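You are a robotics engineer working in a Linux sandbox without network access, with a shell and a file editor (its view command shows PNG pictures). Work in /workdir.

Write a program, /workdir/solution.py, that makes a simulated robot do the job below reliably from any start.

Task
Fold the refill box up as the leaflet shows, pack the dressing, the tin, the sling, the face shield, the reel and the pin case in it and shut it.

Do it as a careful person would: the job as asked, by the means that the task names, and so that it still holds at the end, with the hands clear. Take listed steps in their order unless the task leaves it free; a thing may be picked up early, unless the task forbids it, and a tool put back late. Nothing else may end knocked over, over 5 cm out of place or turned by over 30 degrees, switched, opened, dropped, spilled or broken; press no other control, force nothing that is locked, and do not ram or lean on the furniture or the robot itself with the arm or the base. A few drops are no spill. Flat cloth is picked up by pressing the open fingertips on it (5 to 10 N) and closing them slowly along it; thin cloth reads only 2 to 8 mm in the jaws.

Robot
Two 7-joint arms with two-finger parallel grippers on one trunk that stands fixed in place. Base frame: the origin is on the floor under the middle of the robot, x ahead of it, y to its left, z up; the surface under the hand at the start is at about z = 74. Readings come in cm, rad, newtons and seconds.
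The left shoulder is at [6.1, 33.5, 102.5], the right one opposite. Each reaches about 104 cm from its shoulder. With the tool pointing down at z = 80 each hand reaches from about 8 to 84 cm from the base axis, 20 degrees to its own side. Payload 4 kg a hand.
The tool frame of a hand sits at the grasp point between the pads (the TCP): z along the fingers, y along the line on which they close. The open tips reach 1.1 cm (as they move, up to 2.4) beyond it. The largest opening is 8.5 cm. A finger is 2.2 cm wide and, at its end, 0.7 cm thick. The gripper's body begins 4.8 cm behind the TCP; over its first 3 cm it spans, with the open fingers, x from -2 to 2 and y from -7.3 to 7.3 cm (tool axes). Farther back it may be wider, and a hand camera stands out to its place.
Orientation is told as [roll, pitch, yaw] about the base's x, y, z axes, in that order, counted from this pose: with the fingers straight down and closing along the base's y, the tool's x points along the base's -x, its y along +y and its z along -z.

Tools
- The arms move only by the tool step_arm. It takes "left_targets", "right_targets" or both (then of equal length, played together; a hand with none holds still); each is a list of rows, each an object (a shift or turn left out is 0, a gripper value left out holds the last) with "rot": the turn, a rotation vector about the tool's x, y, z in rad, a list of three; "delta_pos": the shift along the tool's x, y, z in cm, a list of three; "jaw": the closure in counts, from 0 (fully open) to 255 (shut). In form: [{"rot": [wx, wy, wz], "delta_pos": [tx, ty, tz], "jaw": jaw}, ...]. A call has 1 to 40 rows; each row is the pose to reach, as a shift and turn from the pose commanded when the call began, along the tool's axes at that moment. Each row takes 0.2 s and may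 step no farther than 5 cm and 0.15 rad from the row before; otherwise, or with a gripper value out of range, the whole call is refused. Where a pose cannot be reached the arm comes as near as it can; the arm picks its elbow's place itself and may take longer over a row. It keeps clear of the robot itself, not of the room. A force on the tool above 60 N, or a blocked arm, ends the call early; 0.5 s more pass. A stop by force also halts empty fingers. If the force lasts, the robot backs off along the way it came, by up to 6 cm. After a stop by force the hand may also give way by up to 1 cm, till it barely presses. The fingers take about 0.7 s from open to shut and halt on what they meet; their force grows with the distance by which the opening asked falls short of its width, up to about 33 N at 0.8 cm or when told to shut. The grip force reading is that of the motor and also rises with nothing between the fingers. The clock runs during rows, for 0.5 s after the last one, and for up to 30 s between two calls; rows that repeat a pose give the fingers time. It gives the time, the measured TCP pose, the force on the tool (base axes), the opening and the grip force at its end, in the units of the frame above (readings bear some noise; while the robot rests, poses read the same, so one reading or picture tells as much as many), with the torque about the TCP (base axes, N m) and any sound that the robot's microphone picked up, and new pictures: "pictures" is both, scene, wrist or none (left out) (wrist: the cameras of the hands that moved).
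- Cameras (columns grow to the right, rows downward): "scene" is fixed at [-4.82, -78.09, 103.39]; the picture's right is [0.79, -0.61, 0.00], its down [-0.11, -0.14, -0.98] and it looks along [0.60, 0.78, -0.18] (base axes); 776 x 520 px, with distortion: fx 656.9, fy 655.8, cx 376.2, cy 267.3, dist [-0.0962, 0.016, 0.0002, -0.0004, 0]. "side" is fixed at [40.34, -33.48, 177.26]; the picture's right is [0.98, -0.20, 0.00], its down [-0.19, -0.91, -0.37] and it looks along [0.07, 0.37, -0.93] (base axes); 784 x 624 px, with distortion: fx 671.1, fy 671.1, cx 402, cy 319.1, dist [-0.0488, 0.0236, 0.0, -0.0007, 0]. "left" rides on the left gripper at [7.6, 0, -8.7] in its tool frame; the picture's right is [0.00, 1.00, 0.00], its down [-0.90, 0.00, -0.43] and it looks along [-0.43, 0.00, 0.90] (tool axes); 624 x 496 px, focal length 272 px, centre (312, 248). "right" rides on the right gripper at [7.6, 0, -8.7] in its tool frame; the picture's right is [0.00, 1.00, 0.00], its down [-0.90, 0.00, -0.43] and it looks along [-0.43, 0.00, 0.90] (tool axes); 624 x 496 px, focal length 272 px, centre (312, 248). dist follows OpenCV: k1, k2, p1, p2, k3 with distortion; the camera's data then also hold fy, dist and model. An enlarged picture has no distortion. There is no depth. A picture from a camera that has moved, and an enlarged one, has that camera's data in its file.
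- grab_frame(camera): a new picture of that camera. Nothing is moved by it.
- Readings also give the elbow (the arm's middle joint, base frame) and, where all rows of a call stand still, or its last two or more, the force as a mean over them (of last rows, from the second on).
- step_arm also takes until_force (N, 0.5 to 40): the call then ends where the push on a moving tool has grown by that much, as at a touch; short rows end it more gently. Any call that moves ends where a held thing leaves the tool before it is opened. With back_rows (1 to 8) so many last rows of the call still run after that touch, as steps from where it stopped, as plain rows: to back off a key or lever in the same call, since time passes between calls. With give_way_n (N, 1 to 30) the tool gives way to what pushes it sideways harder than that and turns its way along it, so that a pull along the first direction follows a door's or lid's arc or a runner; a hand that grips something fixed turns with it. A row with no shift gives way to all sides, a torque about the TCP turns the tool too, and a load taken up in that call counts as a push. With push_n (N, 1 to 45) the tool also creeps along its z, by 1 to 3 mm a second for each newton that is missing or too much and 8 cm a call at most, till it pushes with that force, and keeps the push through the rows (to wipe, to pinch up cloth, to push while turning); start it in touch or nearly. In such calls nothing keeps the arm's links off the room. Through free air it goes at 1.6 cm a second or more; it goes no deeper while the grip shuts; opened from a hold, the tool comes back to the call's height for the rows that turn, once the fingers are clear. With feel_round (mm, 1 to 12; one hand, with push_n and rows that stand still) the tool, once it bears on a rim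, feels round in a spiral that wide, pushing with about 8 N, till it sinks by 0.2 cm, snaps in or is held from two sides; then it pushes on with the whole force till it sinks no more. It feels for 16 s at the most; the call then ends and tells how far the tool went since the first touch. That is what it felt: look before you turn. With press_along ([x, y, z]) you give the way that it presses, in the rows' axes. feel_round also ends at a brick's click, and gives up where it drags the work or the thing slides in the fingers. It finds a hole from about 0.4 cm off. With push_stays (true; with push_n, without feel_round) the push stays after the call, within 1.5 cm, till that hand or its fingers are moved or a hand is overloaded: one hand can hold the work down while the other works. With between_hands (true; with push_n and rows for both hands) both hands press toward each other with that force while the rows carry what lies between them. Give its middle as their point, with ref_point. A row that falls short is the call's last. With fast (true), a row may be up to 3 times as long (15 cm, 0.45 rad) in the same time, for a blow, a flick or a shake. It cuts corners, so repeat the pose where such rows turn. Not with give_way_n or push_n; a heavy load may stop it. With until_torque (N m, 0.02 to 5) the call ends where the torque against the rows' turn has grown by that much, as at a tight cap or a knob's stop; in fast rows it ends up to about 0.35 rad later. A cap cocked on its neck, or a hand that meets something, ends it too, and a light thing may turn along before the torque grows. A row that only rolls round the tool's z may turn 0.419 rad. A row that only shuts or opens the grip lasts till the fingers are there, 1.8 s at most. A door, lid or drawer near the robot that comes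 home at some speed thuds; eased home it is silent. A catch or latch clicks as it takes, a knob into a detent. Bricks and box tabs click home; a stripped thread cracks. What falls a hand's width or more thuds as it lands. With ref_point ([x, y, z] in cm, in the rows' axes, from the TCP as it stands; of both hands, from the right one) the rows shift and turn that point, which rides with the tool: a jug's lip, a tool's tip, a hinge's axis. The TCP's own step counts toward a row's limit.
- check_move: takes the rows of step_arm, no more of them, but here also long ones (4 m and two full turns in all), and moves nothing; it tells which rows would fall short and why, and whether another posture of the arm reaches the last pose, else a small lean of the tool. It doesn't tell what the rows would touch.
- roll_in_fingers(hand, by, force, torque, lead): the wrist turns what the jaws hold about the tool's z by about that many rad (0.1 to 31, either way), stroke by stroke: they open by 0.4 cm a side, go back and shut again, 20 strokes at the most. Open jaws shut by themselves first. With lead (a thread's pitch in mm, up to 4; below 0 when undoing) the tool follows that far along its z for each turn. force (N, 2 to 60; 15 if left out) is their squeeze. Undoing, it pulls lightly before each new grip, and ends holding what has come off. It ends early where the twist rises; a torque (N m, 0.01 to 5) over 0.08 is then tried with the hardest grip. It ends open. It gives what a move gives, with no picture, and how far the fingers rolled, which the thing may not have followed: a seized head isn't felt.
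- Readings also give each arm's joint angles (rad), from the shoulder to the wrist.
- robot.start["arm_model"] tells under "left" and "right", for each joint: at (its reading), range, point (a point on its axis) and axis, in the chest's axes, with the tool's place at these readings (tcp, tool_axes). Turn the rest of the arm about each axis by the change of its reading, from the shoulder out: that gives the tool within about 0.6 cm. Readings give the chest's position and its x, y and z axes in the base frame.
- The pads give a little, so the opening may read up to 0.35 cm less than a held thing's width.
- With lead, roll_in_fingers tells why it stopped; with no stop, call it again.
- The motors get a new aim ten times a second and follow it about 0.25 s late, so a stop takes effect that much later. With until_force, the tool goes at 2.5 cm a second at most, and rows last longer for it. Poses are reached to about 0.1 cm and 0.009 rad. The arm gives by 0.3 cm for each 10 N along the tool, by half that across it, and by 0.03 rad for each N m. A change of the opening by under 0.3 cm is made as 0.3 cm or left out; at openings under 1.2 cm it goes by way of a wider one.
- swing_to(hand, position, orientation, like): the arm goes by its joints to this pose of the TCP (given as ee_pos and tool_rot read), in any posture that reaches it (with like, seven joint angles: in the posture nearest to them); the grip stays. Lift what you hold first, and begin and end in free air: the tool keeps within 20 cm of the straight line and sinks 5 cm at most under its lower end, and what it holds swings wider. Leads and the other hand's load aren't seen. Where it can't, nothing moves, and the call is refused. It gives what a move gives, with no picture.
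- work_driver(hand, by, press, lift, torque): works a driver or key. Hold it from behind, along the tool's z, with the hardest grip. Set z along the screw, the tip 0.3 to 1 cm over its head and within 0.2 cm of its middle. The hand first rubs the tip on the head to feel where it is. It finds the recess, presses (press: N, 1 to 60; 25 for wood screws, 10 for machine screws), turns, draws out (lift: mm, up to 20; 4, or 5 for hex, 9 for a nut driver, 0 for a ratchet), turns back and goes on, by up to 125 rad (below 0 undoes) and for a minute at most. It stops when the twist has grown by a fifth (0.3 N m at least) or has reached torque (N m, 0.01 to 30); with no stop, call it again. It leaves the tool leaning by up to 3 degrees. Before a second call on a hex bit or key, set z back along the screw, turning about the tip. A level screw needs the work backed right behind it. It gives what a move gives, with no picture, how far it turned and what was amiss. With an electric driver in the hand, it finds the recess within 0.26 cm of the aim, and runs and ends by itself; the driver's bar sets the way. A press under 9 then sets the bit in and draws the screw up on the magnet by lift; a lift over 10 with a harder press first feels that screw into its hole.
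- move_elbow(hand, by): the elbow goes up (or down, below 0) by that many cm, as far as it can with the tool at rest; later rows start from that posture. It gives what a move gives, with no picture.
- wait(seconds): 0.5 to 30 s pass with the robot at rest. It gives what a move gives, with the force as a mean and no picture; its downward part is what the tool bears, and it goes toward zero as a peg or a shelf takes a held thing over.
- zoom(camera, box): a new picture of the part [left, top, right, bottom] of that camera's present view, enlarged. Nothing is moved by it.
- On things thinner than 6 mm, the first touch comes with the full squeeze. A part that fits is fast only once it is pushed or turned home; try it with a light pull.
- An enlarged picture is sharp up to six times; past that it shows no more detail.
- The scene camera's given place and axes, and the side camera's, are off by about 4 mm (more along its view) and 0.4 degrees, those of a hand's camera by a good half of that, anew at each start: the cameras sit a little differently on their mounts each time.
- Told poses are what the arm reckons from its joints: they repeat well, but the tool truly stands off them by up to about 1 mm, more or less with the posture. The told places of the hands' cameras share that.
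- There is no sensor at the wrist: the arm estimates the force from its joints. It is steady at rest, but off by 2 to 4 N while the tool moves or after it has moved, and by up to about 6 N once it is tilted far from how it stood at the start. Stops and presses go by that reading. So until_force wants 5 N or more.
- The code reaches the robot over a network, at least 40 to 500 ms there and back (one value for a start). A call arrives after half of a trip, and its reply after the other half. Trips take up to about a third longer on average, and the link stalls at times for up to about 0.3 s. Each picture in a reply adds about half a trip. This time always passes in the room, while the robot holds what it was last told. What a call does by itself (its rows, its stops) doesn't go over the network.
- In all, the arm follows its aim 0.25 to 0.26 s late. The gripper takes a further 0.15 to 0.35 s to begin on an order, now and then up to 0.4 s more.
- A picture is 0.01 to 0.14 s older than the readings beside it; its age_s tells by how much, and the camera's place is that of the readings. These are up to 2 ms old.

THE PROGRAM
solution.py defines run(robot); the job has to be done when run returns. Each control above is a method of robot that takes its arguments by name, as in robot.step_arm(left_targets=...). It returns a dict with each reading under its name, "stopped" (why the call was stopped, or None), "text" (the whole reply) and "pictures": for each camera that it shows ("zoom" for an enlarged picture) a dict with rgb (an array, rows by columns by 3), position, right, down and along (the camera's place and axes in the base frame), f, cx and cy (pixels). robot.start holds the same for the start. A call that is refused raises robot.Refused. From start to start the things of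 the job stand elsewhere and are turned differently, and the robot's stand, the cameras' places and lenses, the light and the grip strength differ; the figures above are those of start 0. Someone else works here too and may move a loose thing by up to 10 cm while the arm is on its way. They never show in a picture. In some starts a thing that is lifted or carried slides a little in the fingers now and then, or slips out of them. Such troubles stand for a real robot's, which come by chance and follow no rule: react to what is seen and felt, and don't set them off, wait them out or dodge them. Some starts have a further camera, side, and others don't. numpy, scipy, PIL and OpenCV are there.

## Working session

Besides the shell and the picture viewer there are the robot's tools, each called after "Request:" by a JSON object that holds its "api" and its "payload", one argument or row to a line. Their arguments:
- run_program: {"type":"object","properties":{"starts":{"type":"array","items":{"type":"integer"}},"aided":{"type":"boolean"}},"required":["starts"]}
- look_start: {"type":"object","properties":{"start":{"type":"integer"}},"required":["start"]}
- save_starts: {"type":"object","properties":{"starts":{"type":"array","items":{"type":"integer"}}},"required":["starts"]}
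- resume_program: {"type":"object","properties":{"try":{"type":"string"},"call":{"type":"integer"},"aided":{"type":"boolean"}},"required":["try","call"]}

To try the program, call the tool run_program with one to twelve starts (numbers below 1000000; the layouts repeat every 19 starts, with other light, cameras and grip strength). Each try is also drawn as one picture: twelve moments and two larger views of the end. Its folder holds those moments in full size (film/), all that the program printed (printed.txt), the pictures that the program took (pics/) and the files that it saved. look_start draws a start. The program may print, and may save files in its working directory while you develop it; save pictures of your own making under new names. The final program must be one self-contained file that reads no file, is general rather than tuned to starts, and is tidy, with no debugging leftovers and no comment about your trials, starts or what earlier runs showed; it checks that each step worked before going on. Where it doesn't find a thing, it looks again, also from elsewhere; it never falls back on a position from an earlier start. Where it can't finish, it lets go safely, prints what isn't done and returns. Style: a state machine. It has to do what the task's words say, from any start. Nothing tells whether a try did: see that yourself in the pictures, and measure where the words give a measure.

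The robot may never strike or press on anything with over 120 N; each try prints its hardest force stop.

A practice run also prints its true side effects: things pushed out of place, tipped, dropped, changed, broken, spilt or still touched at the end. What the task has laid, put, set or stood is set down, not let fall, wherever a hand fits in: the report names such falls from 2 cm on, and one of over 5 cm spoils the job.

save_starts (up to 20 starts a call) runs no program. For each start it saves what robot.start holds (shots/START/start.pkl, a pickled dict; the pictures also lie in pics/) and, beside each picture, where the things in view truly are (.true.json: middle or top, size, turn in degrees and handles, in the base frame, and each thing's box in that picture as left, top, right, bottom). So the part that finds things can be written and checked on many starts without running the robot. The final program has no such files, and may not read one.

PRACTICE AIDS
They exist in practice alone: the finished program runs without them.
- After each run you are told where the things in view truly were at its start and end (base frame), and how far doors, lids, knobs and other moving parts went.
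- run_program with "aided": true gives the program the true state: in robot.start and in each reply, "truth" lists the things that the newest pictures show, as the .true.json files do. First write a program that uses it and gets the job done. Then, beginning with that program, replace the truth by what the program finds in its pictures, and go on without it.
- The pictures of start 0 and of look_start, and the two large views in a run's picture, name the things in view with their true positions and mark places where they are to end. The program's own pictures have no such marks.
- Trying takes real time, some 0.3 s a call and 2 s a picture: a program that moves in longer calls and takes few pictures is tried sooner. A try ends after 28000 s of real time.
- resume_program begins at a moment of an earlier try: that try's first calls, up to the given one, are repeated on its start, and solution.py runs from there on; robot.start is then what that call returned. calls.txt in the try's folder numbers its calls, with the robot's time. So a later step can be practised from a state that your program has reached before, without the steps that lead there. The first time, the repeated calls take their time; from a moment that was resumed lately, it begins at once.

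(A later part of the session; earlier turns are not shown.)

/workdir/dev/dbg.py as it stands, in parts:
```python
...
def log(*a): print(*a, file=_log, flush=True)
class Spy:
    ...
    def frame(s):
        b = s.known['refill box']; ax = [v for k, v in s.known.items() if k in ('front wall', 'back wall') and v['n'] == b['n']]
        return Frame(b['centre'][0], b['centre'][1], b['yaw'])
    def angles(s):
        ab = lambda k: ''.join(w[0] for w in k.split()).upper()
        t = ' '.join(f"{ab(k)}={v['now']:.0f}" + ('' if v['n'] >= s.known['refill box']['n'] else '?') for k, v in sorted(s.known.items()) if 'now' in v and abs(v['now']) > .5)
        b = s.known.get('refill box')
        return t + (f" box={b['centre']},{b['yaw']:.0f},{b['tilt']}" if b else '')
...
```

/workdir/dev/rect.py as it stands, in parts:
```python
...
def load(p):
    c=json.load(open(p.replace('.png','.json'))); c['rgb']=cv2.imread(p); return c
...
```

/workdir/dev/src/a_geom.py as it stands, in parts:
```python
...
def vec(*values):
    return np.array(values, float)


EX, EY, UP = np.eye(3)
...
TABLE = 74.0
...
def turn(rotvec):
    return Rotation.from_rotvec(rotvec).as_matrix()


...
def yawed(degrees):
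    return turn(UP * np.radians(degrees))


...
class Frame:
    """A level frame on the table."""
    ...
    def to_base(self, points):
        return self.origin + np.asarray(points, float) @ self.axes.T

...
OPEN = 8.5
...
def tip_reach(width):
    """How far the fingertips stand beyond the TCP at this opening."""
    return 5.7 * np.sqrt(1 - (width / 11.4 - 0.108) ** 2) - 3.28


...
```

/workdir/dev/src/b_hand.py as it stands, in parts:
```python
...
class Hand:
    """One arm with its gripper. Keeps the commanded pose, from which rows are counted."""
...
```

View /workdir/tmp/a.png

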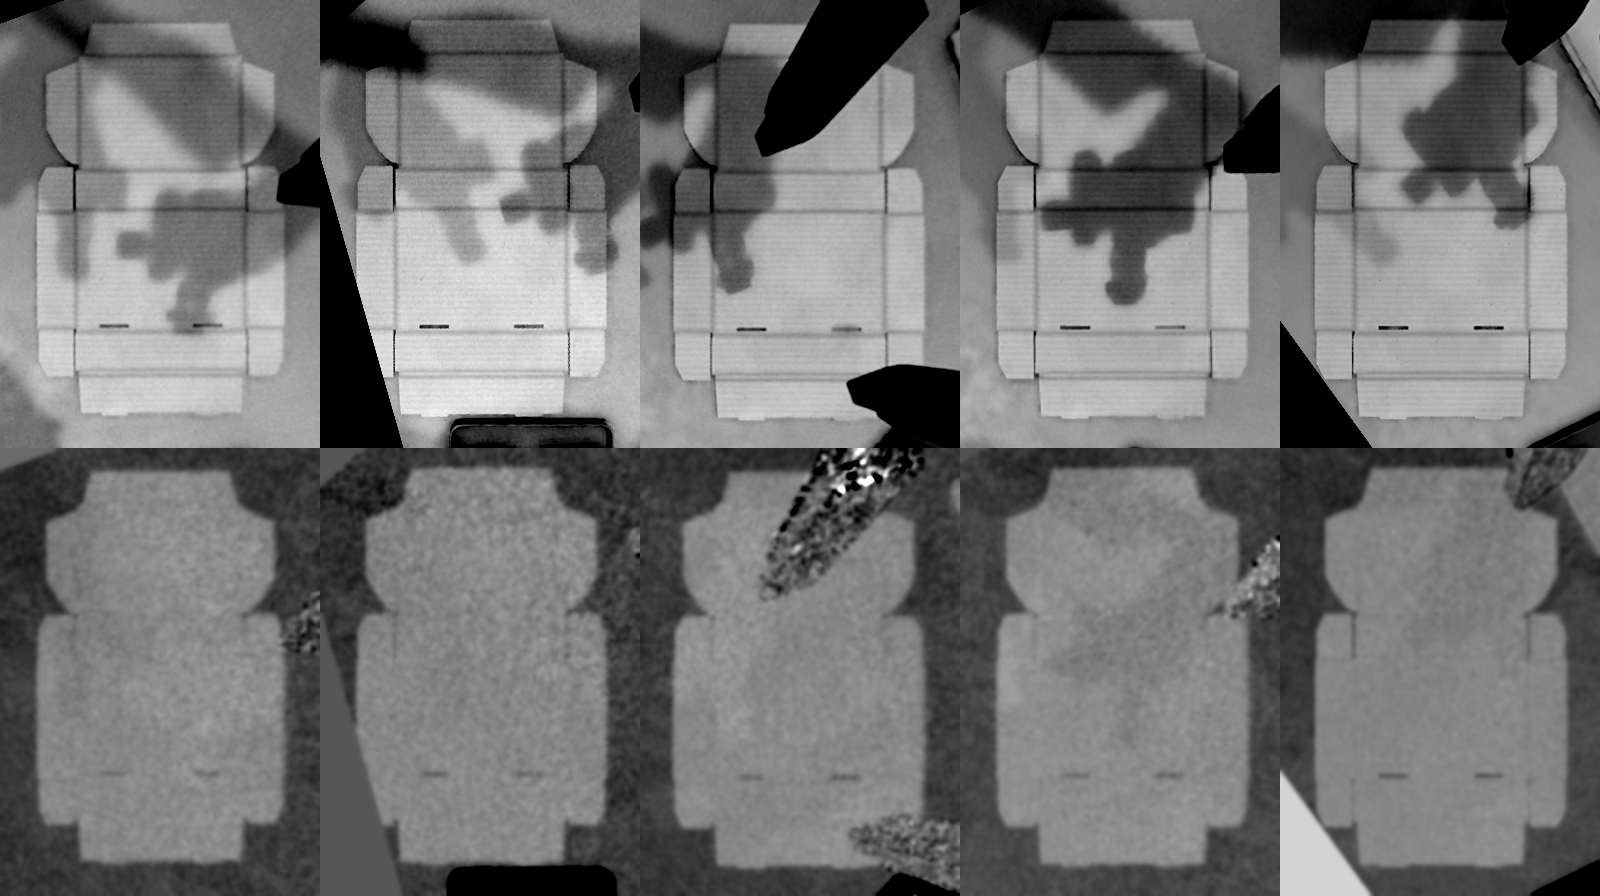

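```bash
cd /workdir && cat > dev/src/c_box.py <<'EOF'


# ---------------------------------------------------------------- the box and its contents
# Box frame: origin under the middle of the floor, y toward the lid; the near side is that of negative x.

CARD = 0.3
SIDE_HINGE, EAR_HINGE, WALL_HINGE, WALL = 10.66, 7.33, 7.66, 4.9
WING_HINGE, LID, FLAP = 10.2, 14.29, 4.1
FLAP_HINGE = WALL_HINGE + WALL + LID
ENDS = {'near': -1, 'far': 1, 'front': -1, 'back': 1}


def strip(inner, outer):
    """Outline of a panel across the middle of the blank, from (half width, y) at both its ends."""
    return [inner, outer, (-outer[0], outer[1]), (-inner[0], inner[1])]


def panel_table():
    """For each panel: the one it hangs on, the way out from its hinge, and its flat outline, which begins on the hinge."""
    panels = {'floor': (None, EY, strip((10.66, -7.66), (10.66, 7.66))),
              'front wall': ('floor', -EY, strip((10.8, -7.66), (10.8, -12.56))),
              'wall top': ('front wall', -EY, strip((10.4, -12.56), (10.4, -13.22))),
              'inner wall': ('wall top', -EY, strip((10.4, -13.22), (10.15, -18.05))),
              'back wall': ('floor', EY, strip((10.8, 7.66), (10.8, 12.56))),
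              'lid': ('back wall', EY, strip((10.2, 12.56), (10.2, 26.85))),
              'flap': ('lid', EY, strip((9.5, 26.85), (8.5, 30.95)))}
    side = [(10.66, -7.33), (15.65, -7.33), (15.65, 7.33), (10.66, 7.33)]
    ear = [(10.9, 7.33), (15.45, 7.33), (15.45, 11.2), (14.5, 13.1), (10.9, 13.1)]
    wing = [(10.2, 13.3), (11.5, 13.9), (12.5, 15), (13.5, 16.7), (14.3, 18.2), (14.3, 24.5), (10.2, 26.2)]
    for name in ('near', 'far'):
        sx = ENDS[name]
        panels[f'{name} side'] = ('floor', sx * EX, vec(sx, 1) * side)
        panels[f'{name} wing'] = ('lid', sx * EX, vec(sx, 1) * wing)
        for end in ('front', 'back'):
            panels[f'{name} {end} ear'] = (f'{name} side', ENDS[end] * EY, vec(sx, ENDS[end]) * ear)
    return {name: (parent, out, np.array([(x, y, z) for z in (0, CARD) for x, y in outline]))
            for name, (parent, out, outline) in panels.items()}


PANELS = panel_table()


def folded(angles):
    """Corners of all panels in the box frame, with the hinges at these angles."""
    motions, corners = {None: (np.eye(3), np.zeros(3))}, []
    for name, (parent, out, outline) in PANELS.items():
        R, t = motions[parent]
        if angles.get(name):
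            hinge, bend = outline[0] + UP * CARD / 2, turn(np.cross(out, UP) * np.radians(angles[name]))
            R, t = R @ bend, t + R @ (hinge - bend @ hinge)
        motions[name] = R, t
        corners.append(outline @ R.T + t)
    return corners
EOF
cat > dev/src/d_eyes.py <<'EOF'


# ---------------------------------------------------------------- seeing

CARD_TINT = 0.04     # how much redder the card is than the table, as log(red / green)


def blurred(image, sigma):
    return cv2.GaussianBlur(image, (0, 0), sigma)


def grown(mask, radius):
    disc = cv2.getStructuringElement(cv2.MORPH_ELLIPSE, (2 * abs(radius) + 1,) * 2)
    return (cv2.dilate if radius > 0 else cv2.erode)(mask.astype(np.uint8), disc) > 0


def climb(score, values, steps, halvings):
    """Raise the score by trying a step up and down in each value, with ever smaller steps."""
    values, steps = np.array(values, float), np.array(steps, float)
    best = score(values)
    for _ in range(halvings + 1):
        for _ in range(12):
            before = best
            for move in np.vstack([np.diag(steps), -np.diag(steps)]):
                while (tried := score(values + move)) > best:
                    best, values = tried, values + move
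            if best == before:
                break
        steps /= 2
    return values, best


class View:
    """A picture from a hand camera, with the camera's place."""

    def __init__(self, picture, error=np.zeros(4)):
        self.rgb = picture['rgb'].astype(np.float32)
        self.f, self.centre = picture['f'], vec(picture['cx'], picture['cy']) - 0.5
        axes = np.column_stack([picture['right'], picture['down'], picture['along']])
        self.position, self.axes = picture['position'] + axes @ error[:3], axes @ yawed(error[3])

    def project(self, points):
        local = (points - self.position) @ self.axes
        return self.centre + self.f * local[..., :2] / np.maximum(local[..., 2:], 1)

    def back_project(self, pixels, height):
        rays = np.concatenate([(pixels - self.centre) / self.f, np.ones_like(pixels[..., :1])], -1) @ self.axes.T
        return self.position + rays * (TABLE + height - self.position[2]) / np.minimum(rays[..., 2:], -0.05)

    def sample(self, image, points):
        pixels = self.project(points)
        return ndimage.map_coordinates(image, [pixels[..., 1], pixels[..., 0]], order=1)

    def cover(self, solids, scale=1):
        """Mask of what convex solids, given by their corners, cover in the picture."""
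        mask = np.zeros(np.multiply(self.rgb.shape[:2], scale), np.uint8)
        for corners in solids:
            pixels = (np.clip(self.project(corners), -3000, 3000) + 0.5) * scale - 0.5
            cv2.fillConvexPoly(mask, cv2.convexHull(np.round(pixels * 16).astype(np.int32)), 1, shift=4)
        return mask

    def read_colours(self, balls):
        """Tell card (1) from table and coloured things (-1), and from what the arms hide (0)."""
        levels = np.log(blurred(self.rgb, 1.2) + 1)
        light, red, blue = levels.mean(2), levels[..., 0] - levels[..., 1], levels[..., 2] - levels[..., 1]
        self.light = light - np.percentile(light[:len(light) // 2], 70)
        hidden = np.zeros(light.shape, np.uint8)
        for centre, radius in zip(*balls):
            depth = (centre - self.position) @ self.axes[:, 2]
            if depth > radius:
                size = self.f * (radius + 1) * np.linalg.norm(centre - self.position) / depth ** 2
                cv2.circle(hidden, tuple(int(c) for c in self.project(centre)), int(size), 1, -1)
        self.hidden = hidden > 0
        plain = (self.light > -0.6) & ~self.hidden
        bins = np.arange(-0.4, 0.4, 0.002)
        counts = ndimage.gaussian_filter1d(np.histogram(blurred(red, 2)[plain], bins)[0] * 1.0, 2) ** 0.4
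        apart = round(CARD_TINT / 0.002)
        table = bins[np.argmax(counts[:-apart] * counts[apart:] - 0.5 * counts[apart // 2:-apart // 2] ** 2)] + 0.001
        self.red = red - table
        self.blue = blue - np.median(blue[plain & (np.abs(self.red) < 0.015)])
        self.coloured = grown(grown(np.hypot(self.red, self.blue) > 0.16, -3), 3) & (self.light > -1.6)
        self.card = np.clip(2.5 * (self.red / CARD_TINT - 0.5), -1, 1)
        self.card[self.coloured] = -1
        self.card[self.hidden | grown(grown((self.light < -0.85) & ~self.coloured, -3), 5)] = 0
        return self


def camera_error(picture, pose):
    """How the camera sits off its told place (shift along its axes, roll), seen from the open finger pads."""
    edges, reach, half = [], tip_reach(OPEN), OPEN / 2
    for s in (-1, 1):
        for a, b, out in (((1.1, half + 0.1, 0), (1.1, half + 0.6, 0), (0, 0, 1)),
                          ((0.9, half, 0), (-0.9, half, 0), (0, -1, 0)),
                          ((-1.1, half, -0.3), (-1.1, half, -2.4), (0, -1, 0))):
            line = np.linspace(a, b, 12) + UP * reach
            edges.append(np.array([line + vec(*out) * 0.05, line - vec(*out) * 0.05]) * vec(1, s, 1))
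    points, error = pose.p + np.concatenate(edges, 1) @ pose.R.T, np.zeros(4)
    view = View(picture)
    told = view.position, view.axes
    for sigma, step in ((5, 0.16), (2.5, 0.08), (1, 0.04)):
        grey = blurred(view.rgb.mean(2), sigma)

        def contrast(e):
            view.position, view.axes = told[0] + told[1] @ e[:3], told[1] @ yawed(e[3])
            outside, inside = view.sample(grey, points)
            return np.mean(outside - inside) * sigma / grey.mean() - 0.002 * (e @ e + 3 * e[3] ** 2)

        error, strength = climb(contrast, error, [step, step, step, 2 * step], 2)
    return error, strength


def fit_box(views, frame, angles, free=()):
    """The frame, and the angles of the free panels, with which the box's silhouette fits the views best."""
    evidence = [cv2.resize(view.card, None, fx=2, fy=2) for view in views]
    start = np.array([frame.x, frame.y, frame.yaw] + [angles[name] for name in free])
    spread = np.array([1, 1, 3] + [25] * len(free))
    fold = functools.lru_cache(64)(lambda values: folded({**angles, **dict(zip(free, values))}))

    def score(values):
        place = Frame(*values[:3])
        solids = [place.to_base(corners) for corners in fold(tuple(values[3:]))]
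        total = 0
        for view, card in zip(views, evidence):
            mask = view.cover(solids, 2)
            total += cv2.mean(card, mask)[0] * cv2.countNonZero(mask)
        return total / 4 - 12 * np.sqrt(0.01 + ((values - start) / spread) ** 2).sum()

    values = start
    for index in range(3, len(start)):
        values = max((np.r_[values[:index], a, values[index + 1:]] for a in [*range(0, 120, 15), start[index]]), key=score)
    values = climb(score, values, [0.4, 0.4, 1] + [8] * len(free), 4)[0]
    return Frame(*values[:3]), {**angles, **dict(zip(free, values[3:]))}


def agreement(views, frame, angles):
    """Share of the silhouette's rim that looks as it should, and how many pixels of it are in sight."""
    solids, right, seen = [frame.to_base(corners) for corners in folded(angles)], 0, 0
    for view in views:
        mask = view.cover(solids)
        for ring, sign in ((grown(mask, -2) & ~grown(mask, -5), 1), (grown(mask, 5) & ~grown(mask, 2), -1)):
            right += np.sum(sign * view.card[ring] > 0)
            seen += np.count_nonzero(view.card[ring])
    return right / max(seen, 1), seen / 6


def top_map(views, name, step):
    """A quantity of the views laid out on the table, as an array over x and y, with the places of its cells."""
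    x, y = np.meshgrid(np.arange(5, 105, step), np.arange(-50, 80, step), indexing='ij')
    points = np.dstack([x, y, np.full_like(x, TABLE + CARD)])
    total, count = 0, 0
    for view in views:
        valid = view.sample((view.card != 0).astype(np.float32), points) > 0.9
        total = total + view.sample(getattr(view, name).astype(np.float32), points) * valid
        count = count + valid
    return (total / np.maximum(count, 1)).astype(np.float32), points


def search_box(views, angles, yaws):
    """A rough frame of the box, wherever it lies in the views."""
    step, half = 0.7, 52
    card, points = top_map(views, 'card', step)
    corners, best = folded(angles), (-np.inf,)
    for yaw in yaws:
        mask = np.zeros((2 * half + 1,) * 2, np.uint8)
        for panel in corners:
            cells = (panel @ yawed(yaw).T)[:, 1::-1] / step + half
            cv2.fillConvexPoly(mask, cv2.convexHull(np.round(cells).astype(np.int32)), 1)
        scores = cv2.filter2D(card, -1, np.float32(2 * mask) - grown(mask, 4) - 0.6 * grown(mask, -4).astype(np.float32),
                              borderType=cv2.BORDER_CONSTANT)
        at = np.unravel_index(scores.argmax(), scores.shape)
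        best = max(best, (scores[at], *points[at][:2], yaw))
    return Frame(*best[1:])
EOF
sed -i '1s/.*/import functools\nimport re\nimport time/' dev/src/a_geom.py
cat > dev/lib.py <<'EOF'
import glob
for f in sorted(glob.glob('/workdir/dev/src/[a-d]_*.py')): exec(compile(open(f).read(), f, 'exec'))
import pickle, json, sys
np.set_printoptions(precision=2, suppress=True, linewidth=200)
def truth0(k):
    d={}
    for f in sorted(glob.glob(f'/workdir/shots/{k}/pics/*.true.json')):
        for x in json.load(open(f))['things']: d[x['name']]=x
    return d
def overlay(v, solids=(), ch='card'):
    a=np.clip(v.rgb*200/np.percentile(v.rgb,90),0,255).astype('u1')[...,::-1].copy()
    b=cv2.cvtColor(np.clip(getattr(v,ch)*120+128,0,255).astype('u1'),cv2.COLOR_GRAY2BGR)
    for s in solids:
        h=cv2.convexHull(np.round(np.clip(v.project(s),-3000,3000)*16).astype(np.int32))
        cv2.polylines(b,[h],True,(0,0,255),1,cv2.LINE_AA,4)
    return np.hstack([a,b])
def sheet(ims, cols, w, path='/workdir/tmp/a.png'):
    ims=[cv2.resize(i,(w,int(w*i.shape[0]/i.shape[1])),interpolation=cv2.INTER_AREA) for i in ims]
    while len(ims)%cols: ims.append(ims[0]*0)
    cv2.imwrite(path,np.vstack([np.hstack(ims[i:i+cols]) for i in range(0,len(ims),cols)]))
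EOF
cat > tmp/t1.py <<'EOF'
exec(open('/workdir/dev/lib.py').read())
ims=[];E=[]
for k in range(19):
    s=pickle.load(open(f'shots/{k}/start.pkl','rb')); t=truth0(k)['refill box']
    L,R=Hand(None,s,'left'),Hand(None,s,'right'); t0=time.time()
    e,st=camera_error(s['pictures']['left'],L.pose); e2,st2=camera_error(s['pictures']['right'],R.pose)
    balls=R.arm.balls(R.pose,R.joints); out=[]
    for err in (np.zeros(4),e):
        v=View(s['pictures']['left'],err).read_colours(balls)
        f0=search_box([v],{},range(-180,180,5)); t1=time.time()
        f,_=fit_box([v],f0,{}); out.append(vec(f.x-t['centre'][0],f.y-t['centre'][1],f.yaw-t['yaw']))
    print(k,e,'%.2f'%st,e2,'%.2f'%st2,*out,'%.2f %d'%agreement([v],f,{}),'%.1f %.1f'%(t1-t0,time.time()-t1)); E.append(np.r_[e,e2,out[0],out[1]])
    ims.append(overlay(v,[f.to_base(c) for c in folded({})]))
print(np.mean(E,0),np.std(E,0),sep='\n')
sheet(ims,3,660)
EOF
python3 tmp/t1.py
```

```text
0 [-0.18 -0.17  0.31  0.14] 0.37 [-0.16  1.6   0.39 -0.68] 0.27 [0.05 0.13 0.31] [-0.05 -0.05  0.12] 1.00 972 0.5 0.1
1 [-0.24 -0.02 -0.1   0.12] 0.37 [ 0.04  0.37  0.95 -0.6 ] 0.31 [ 0.1   0.2  -0.25] [ 0.08  0.05 -0.38] 1.00 855 0.5 0.1
2 [-0.21 -0.16 -0.11 -0.04] 0.34 [ 0.09  0.03  0.46 -0.08] 0.48 [0.13 0.23 0.25] [-0.07  0.    0.25] 1.00 1098 0.5 0.1
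3 [-0.24  0.02 -0.16  0.18] 0.39 [-0.03 -0.02  0.1  -0.18] 0.51 [ 0.15 -0.07  0.56] [-31.8 -74.6 175. ] 0.00 0 0.5 0.0
4 [-0.18 -0.15  0.07  0.12] 0.36 [0.24 0.33 0.59 0.1 ] 0.35 [-40.7 -62.1 248. ] [-40.7 -62.1 248. ] 0.00 0 0.4 0.0
5 [-0.08 -0.36  0.16 -0.2 ] 0.38 [ 0.12 -0.42 -0.26  2.  ] 0.49 [0.2  0.25 0.12] [-0.07  0.05  0.31] 1.00 1102 0.5 0.1
6 [-0.02  0.11 -0.24  0.32] 0.46 [ 0.17 -0.08  0.3   0.6 ] 0.45 [-0.05 -0.5   0.25] [ 0.18 -0.27 -0.06] 1.00 794 0.5 0.1
7 [ 0.14 -0.14  0.13  0.1 ] 0.45 [-0.01 -0.26 -0.19  0.78] 0.41 [ 0.   -0.1   0.12] [-0.1   0.05 -0.12] 0.98 1117 0.5 0.1
8 [-0.04  0.02  0.53  0.3 ] 0.42 [-0.18 -0.04  0.08 -0.12] 0.54 [-0.3  -0.07  0.12] [-0.2  -0.15 -0.12] 1.00 922 0.5 0.1
9 [-0.06 -0.32  0.26  0.04] 0.34 [ 0.   -0.24 -0.07  1.08] 0.37 [ 0.13 -0.3  -0.25] [-0.2  -0.42 -0.5 ] 0.99 969 0.5 0.1
10 [-0.12 -0.2   0.49  0.06] 0.46 [-0.14 -0.08  0.46  0.  ] 0.40 [16.8  16.35 89.25] [-46.7 -68.5 176. ] 0.00 0 0.5 0.0
11 [-0.21 -0.22 -0.56  0.1 ] 0.31 [-0.04 -0.08  0.3   0.1 ] 0.45 [0.1 0.1 0. ] [-0.15 -0.07  0.25] 1.00 883 0.4 0.1
12 [0.08 0.05 0.2  0.04] 0.42 [ 0.04  0.28  0.62 -1.24] 0.36 [-50.8 -71.2 156. ] [ 0.2  -0.2  -0.25] 1.00 1187 0.4 0.1
13 [ 0.06 -0.18  0.04 -0.04] 0.36 [0.2  0.12 0.86 1.24] 0.24 [-0.1  -0.2   0.25] [-0.25 -0.2   0.25] 0.98 942 0.4 0.1
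14 [-0.02 -0.17  0.59 -0.12] 0.36 [-0.14 -0.54 -1.47  1.52] 0.41 [0.1  0.25 1.  ] [-0.17 -0.1   0.38] 1.00 903 0.5 0.1
15 [ 0.08  0.07  0.03 -0.04] 0.37 [-0.12 -0.11 -0.19  0.9 ] 0.51 [-0.15 -0.17 -0.12] [-0.05 -0.12  0.  ] 0.99 966 0.5 0.1
16 [-0.16 -0.06  0.11  0.52] 0.37 [-0.08 -0.08  0.11  0.08] 0.47 [ 0.13 -0.07  0.31] [ 0.   -0.05 -0.25] 0.99 855 0.5 0.1
17 [ 0.02  0.05  0.05 -0.12] 0.60 [ 0.08 -0.18 -0.12 -0.04] 0.49 [ 0.05 -0.17 -0.75] [ 0.1  -0.2  -0.69] 0.98 839 0.5 0.1
18 [-0.02 -0.32  0.58  0.24] 0.44 [ 0.07  0.    0.55 -0.36] 0.42 [-0.1  -0.1   0.12] [-0.02 -0.05 -0.12] 1.00 904 0.5 0.1
[ -0.07  -0.11   0.13   0.09   0.01   0.03   0.18   0.27  -3.91  -6.19  26.07  -6.32 -10.89  31.48]
[ 0.12  0.14  0.29  0.17  0.12  0.43  0.52  0.79 14.92 21.11 65.25 14.67 24.98 74.08]
numpy/_core/fromnumeric.py:3860: RuntimeWarning: Mean of empty slice.
  return _methods._mean(a, axis=axis, dtype=dtype,
numpy/_core/_methods.py:144: RuntimeWarning: invalid value encountered in divide
  ret = ret.dtype.type(ret / rcount)
```

View /workdir/tmp/a.png

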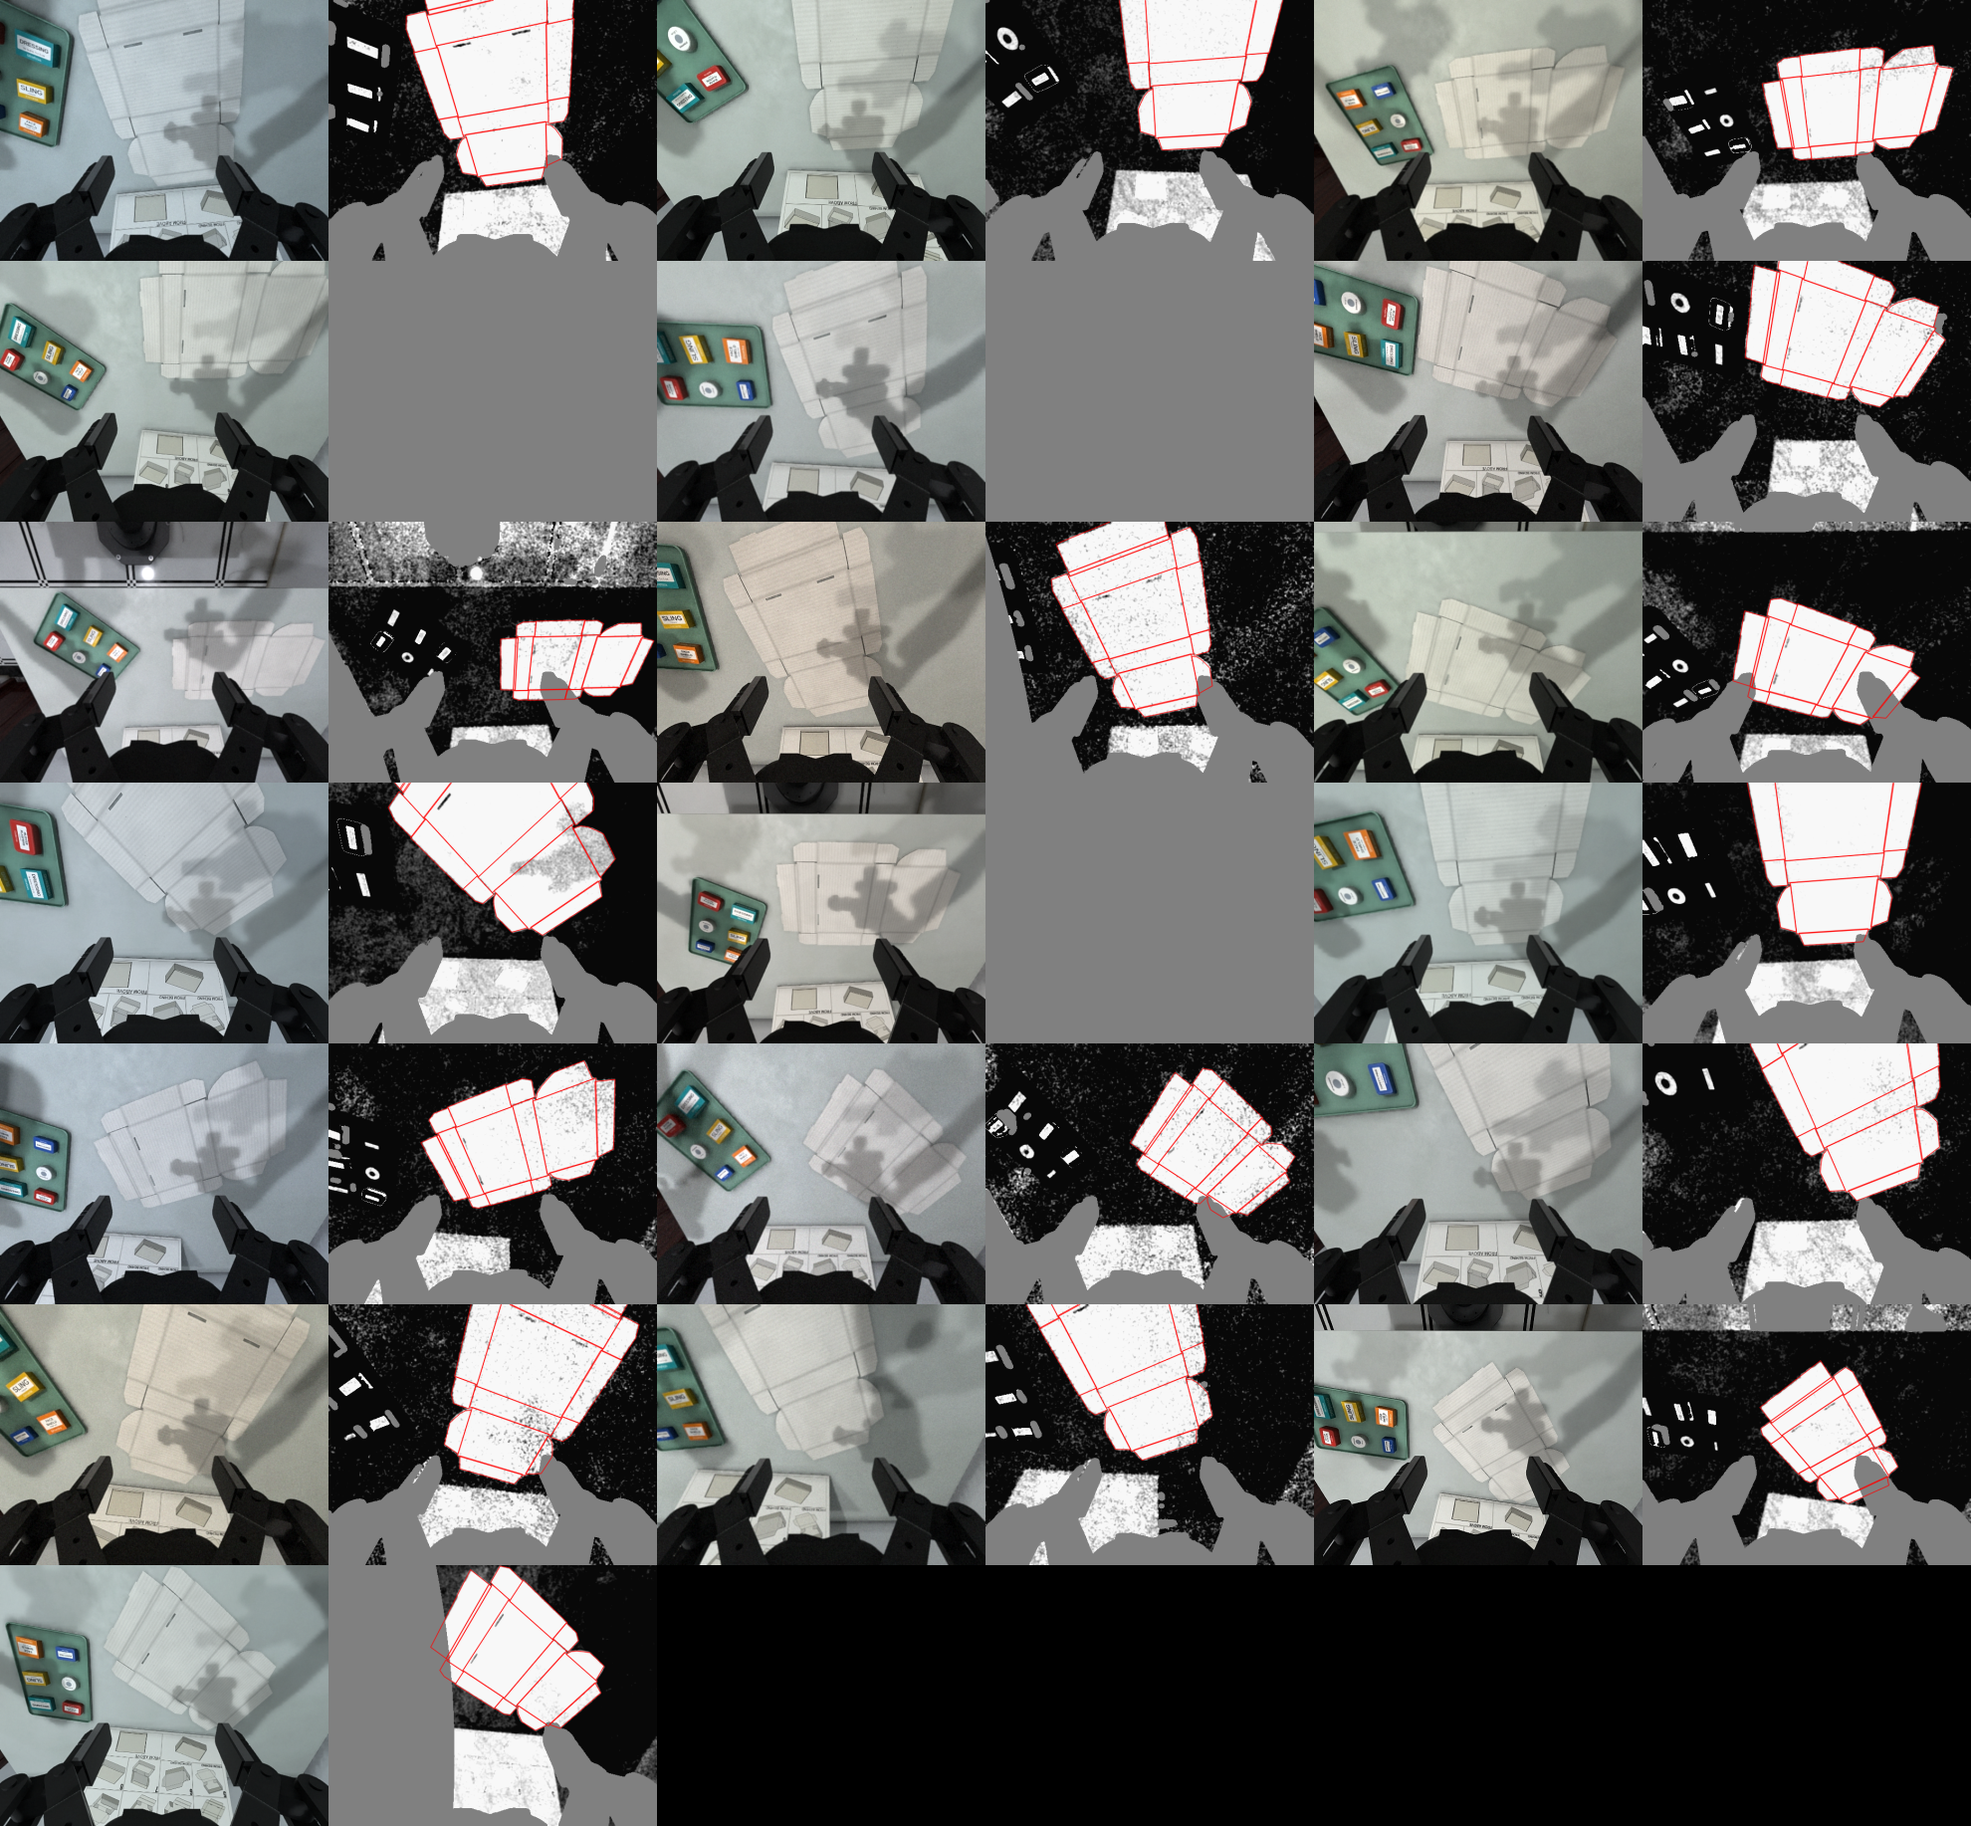

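```bash
cd /workdir && python3 - <<'EOF'
import re
p='dev/src/d_eyes.py'; s=open(p).read()
a=s.index("        hidden = np.zeros(light.shape, np.uint8)"); b=s.index("        plain = ")
s=s[:a]+"""        self.pixels = np.dstack(np.meshgrid(*map(np.arange, light.shape[::-1]))).astype(float)
        rays = self.back_project(self.pixels[::4, ::4], 0) - self.position
        offsets = balls[0] - self.position
        nearest = np.maximum(rays @ offsets.T, 0) / np.linalg.norm(rays, axis=2, keepdims=True)
        hidden = ((offsets ** 2).sum(1) - nearest ** 2 < (balls[1] + 0.8) ** 2).any(2)
        self.hidden = cv2.resize(hidden.astype(np.float32), light.shape[::-1]) > 0
"""+s[b:]
open(p,'w').write(s)
EOF
cat > tmp/t2.py <<'EOF'
exec(open('/workdir/dev/lib.py').read())
ims=[]
for k in (0,8,11,14,18,6,9,5):
    s=pickle.load(open(f'shots/{k}/start.pkl','rb')); L=Hand(None,s,'left')
    e,st=camera_error(s['pictures']['left'],L.pose); v=View(s['pictures']['left'],e)
    im=((v.rgb/255)**.6*255).astype('u1')[...,::-1]; Z=5
    im=cv2.resize(im,None,fx=Z,fy=Z,interpolation=cv2.INTER_CUBIC)
    for sg in (-1,1):
        P=np.array([(x,sg*y,tip_reach(OPEN)-z) for x,y,z in ((1.1,5,3.75),(1.1,5,0),(1.1,4.25,0),(-1.1,4.25,0),(-1.1,4.25,3.75),(1.1,4.25,3.75),(1.1,4.25,0))])
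        u=(v.project(L.pose.p+P@L.pose.R.T)+.5)*Z-.5
        cv2.polylines(im,[np.round(u*16).astype(np.int32)],False,(0,0,255),1,cv2.LINE_AA,4)
    ims.append(np.hstack([im[280*Z:420*Z,140*Z:235*Z],im[280*Z:420*Z,390*Z:485*Z]])); print(k,e)
sheet(ims,3,640)
EOF
python3 tmp/t2.py
```

```text
0 [-0.18 -0.17  0.31  0.14]
8 [-0.04  0.02  0.53  0.3 ]
11 [-0.21 -0.22 -0.56  0.1 ]
14 [-0.02 -0.17  0.59 -0.12]
18 [-0.02 -0.32  0.58  0.24]
6 [-0.02  0.11 -0.24  0.32]
9 [-0.06 -0.32  0.26  0.04]
5 [-0.08 -0.36  0.16 -0.2 ]
```

View /workdir/tmp/a.png

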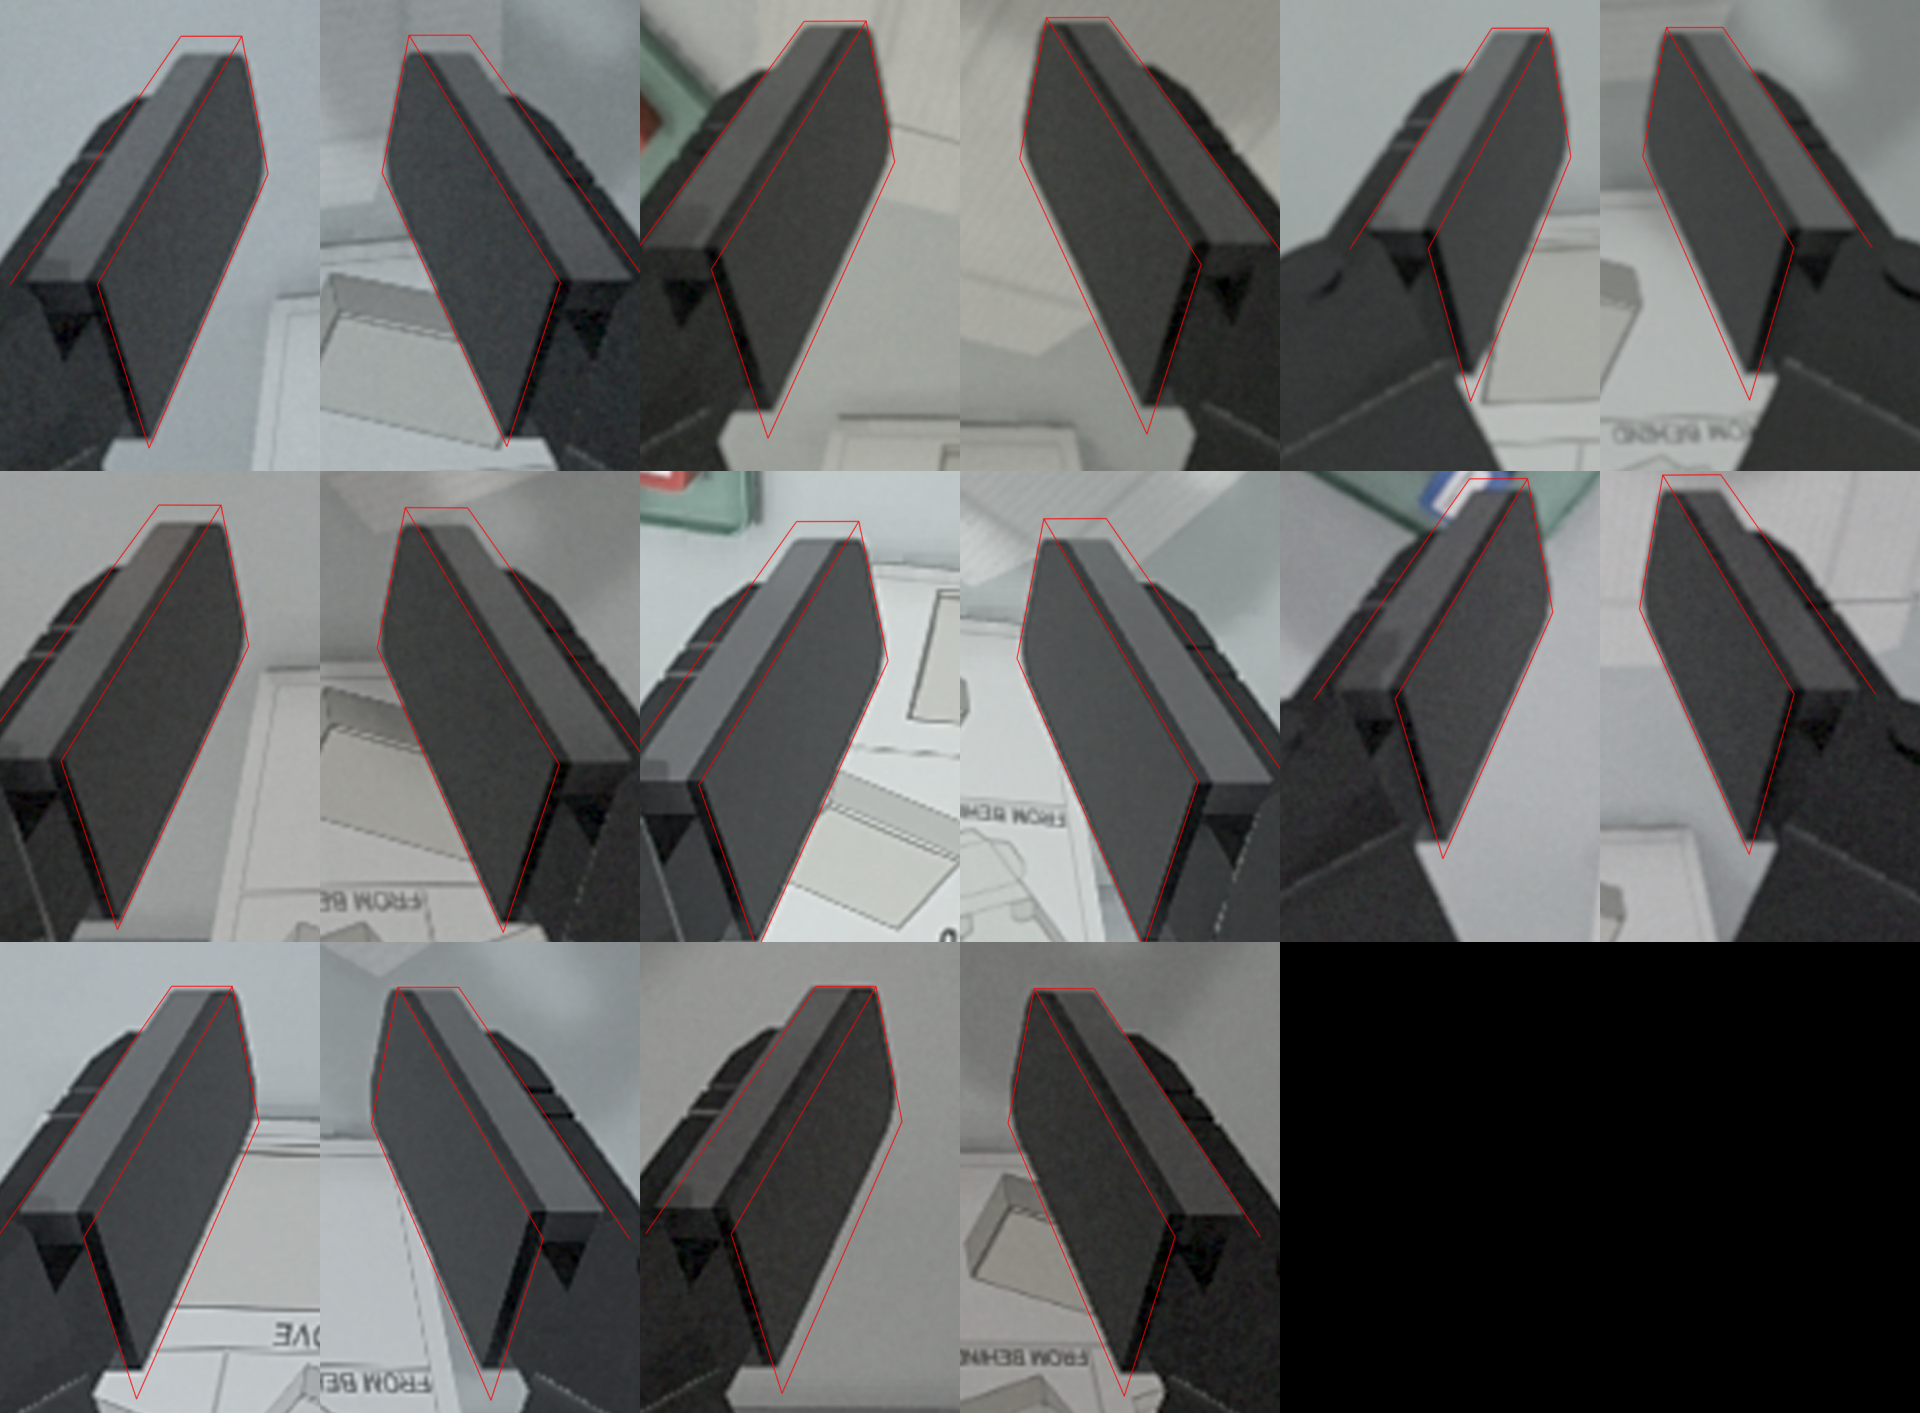

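```bash
cd /workdir && cat > tmp/t3.py <<'EOF'
exec(open('/workdir/dev/lib.py').read())
D=[]
for k in range(19):
    s=pickle.load(open(f'shots/{k}/start.pkl','rb')); L=Hand(None,s,'left'); v=View(s['pictures']['left'])
    D.append((L.pose,v,(v.position.copy(),v.axes.copy()),[blurred(v.rgb.mean(2),g)/v.rgb.mean() for g in (4,2,1)]))
def pts(m):
    xf,xr,half,tip,slant=m; E=[]
    for s in (-1,1):
        for a,b,out in (((xf,half+.15,tip),(xf,half+.55,tip),(0,0,1)),((.8,half,tip),(-.7,half,tip),(0,-1,0)),((-xr,half+.05*slant,tip-.4),(-xr,half+slant,tip-3),(0,-1,0))):
            line=np.linspace(a,b,12); E.append(np.array([line+vec(*out)*.05,line-vec(*out)*.05])*vec(1,s,1))
    return np.concatenate(E,1)
def sc(d,P,e,i):
    pose,v,told,g=d; v.position,v.axes=told[0]+told[1]@e[:3],told[1]@yawed(e[3]); o,n=v.sample(g[i],pose.p+P@pose.R.T); return np.mean(o-n)
m=vec(1.05,.9,4.25,tip_reach(OPEN),0); Es=[np.zeros(4)]*19
for it in range(6):
    P=pts(m)
    for j,d in enumerate(D):
        e=Es[j]
        for i in ((0,1,2) if it<3 else (2,)): e=optimize.minimize(lambda e:-sc(d,P,e,i),e,method='Nelder-Mead',options=dict(initial_simplex=e+np.vstack([np.zeros(4),np.eye(4)*.1]),xatol=2e-3,fatol=1e-5)).x
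        Es[j]=e
    f=lambda q:-np.mean([sc(d,pts(vec(m[0],q[0],q[1],m[3],q[2])),e,2) for d,e in zip(D,Es)])
    q=optimize.minimize(f,m[[1,2,4]],method='Nelder-Mead',options=dict(initial_simplex=m[[1,2,4]]+np.vstack([np.zeros(3),np.eye(3)*.03]),xatol=2e-3)).x; m[[1,2,4]]=q
    print(m,-f(q),np.mean(Es,0),np.std(Es,0))
R=[]
for k,e in enumerate(Es):
    s=pickle.load(open(f'shots/{k}/start.pkl','rb')); t=truth0(k)['refill box']; Rr=Hand(None,s,'right'); balls=Rr.arm.balls(Rr.pose,Rr.joints); out=[]
    for err in (np.zeros(4),e):
        v=View(s['pictures']['left'],err).read_colours(balls); f,_=fit_box([v],Frame(*t['centre'][:2],t['yaw']),{}); out+=[f.x-t['centre'][0],f.y-t['centre'][1],f.yaw-t['yaw']]
    print(k,e,np.array(out)); R.append(out)
print(np.mean(R,0),np.std(R,0))
EOF
python3 tmp/t3.py
```

```text
[ 1.05  0.88  4.25  1.11 -0.  ] 0.5471233 [-0.08 -0.24  0.02  0.01] [0.12 0.13 0.3  0.19]
[ 1.05  0.88  4.25  1.11 -0.  ] 0.54759973 [-0.08 -0.24  0.02 -0.  ] [0.12 0.13 0.3  0.19]
[ 1.05  0.88  4.24  1.11 -0.  ] 0.5476702 [-0.08 -0.24  0.02 -0.01] [0.12 0.13 0.3  0.19]
[ 1.05  0.88  4.24  1.11 -0.  ] 0.5477357 [-0.08 -0.24  0.02 -0.01] [0.12 0.13 0.3  0.19]
[ 1.05  0.88  4.24  1.11 -0.  ] 0.5477624 [-0.08 -0.24  0.03 -0.01] [0.12 0.13 0.3  0.19]
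[ 1.05  0.88  4.24  1.11 -0.  ] 0.5478114 [-0.08 -0.24  0.03 -0.01] [0.12 0.13 0.3  0.19]
0 [-0.18 -0.35  0.22  0.13] [ 0.05  0.12  0.31 -0.25 -0.05  0.12]
1 [-0.25 -0.2  -0.18 -0.05] [ 0.1   0.23 -0.31 -0.12 -0.05 -0.12]
2 [-0.22 -0.2  -0.26 -0.14] [ 0.12  0.22  0.25 -0.18  0.02  0.5 ]
3 [-0.25 -0.16 -0.24  0.11] [ 0.15 -0.08  0.56 -0.02 -0.22  0.44]
4 [-0.19 -0.33 -0.01 -0.04] [ 0.02  0.2  -0.38 -0.3  -0.05 -0.31]
5 [-0.06 -0.35  0.11 -0.45] [ 0.2   0.25  0.12 -0.08 -0.05  0.5 ]
6 [-0.05 -0.04 -0.36 -0.07] [-0.05 -0.5   0.25 -0.15 -0.35  0.38]
7 [ 0.12 -0.33  0.05 -0.09] [ 0.   -0.1   0.12 -0.25  0.05  0.12]
8 [-0.04 -0.    0.41  0.28] [-0.3  -0.07  0.12 -0.25 -0.15 -0.19]
9 [-0.03 -0.35  0.06  0.12] [ 0.12 -0.3  -0.25 -0.25 -0.3  -0.56]
10 [-0.13 -0.39  0.42 -0.01] [ 0.1   0.17  0.12 -0.1  -0.12  0.19]
11 [-0.21 -0.24 -0.69  0.04] [ 0.1   0.1   0.   -0.15 -0.07  0.25]
12 [ 0.07 -0.14  0.12 -0.08] [ 0.05 -0.23 -0.25  0.   -0.22 -0.12]
13 [ 0.05 -0.21 -0.08 -0.15] [-0.1  -0.2   0.25 -0.35 -0.2   0.31]
14 [-0.02 -0.34  0.51 -0.08] [ 0.1   0.25  1.   -0.35 -0.05  0.31]
15 [ 0.09 -0.11 -0.06  0.03] [-0.12 -0.18 -0.06 -0.22 -0.08  0.  ]
16 [-0.16 -0.24  0.03  0.49] [ 0.12 -0.1   0.31 -0.23 -0.05 -0.25]
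17 [ 0.01 -0.13 -0.03 -0.21] [ 0.05 -0.17 -0.75 -0.1  -0.15 -0.5 ]
18 [-0.04 -0.52  0.5  -0.03] [-0.05  0.    0.12 -0.25 -0.17  0.12]
[ 0.04 -0.02  0.08 -0.19 -0.12  0.06] [0.12 0.21 0.37 0.1  0.1  0.32]
```

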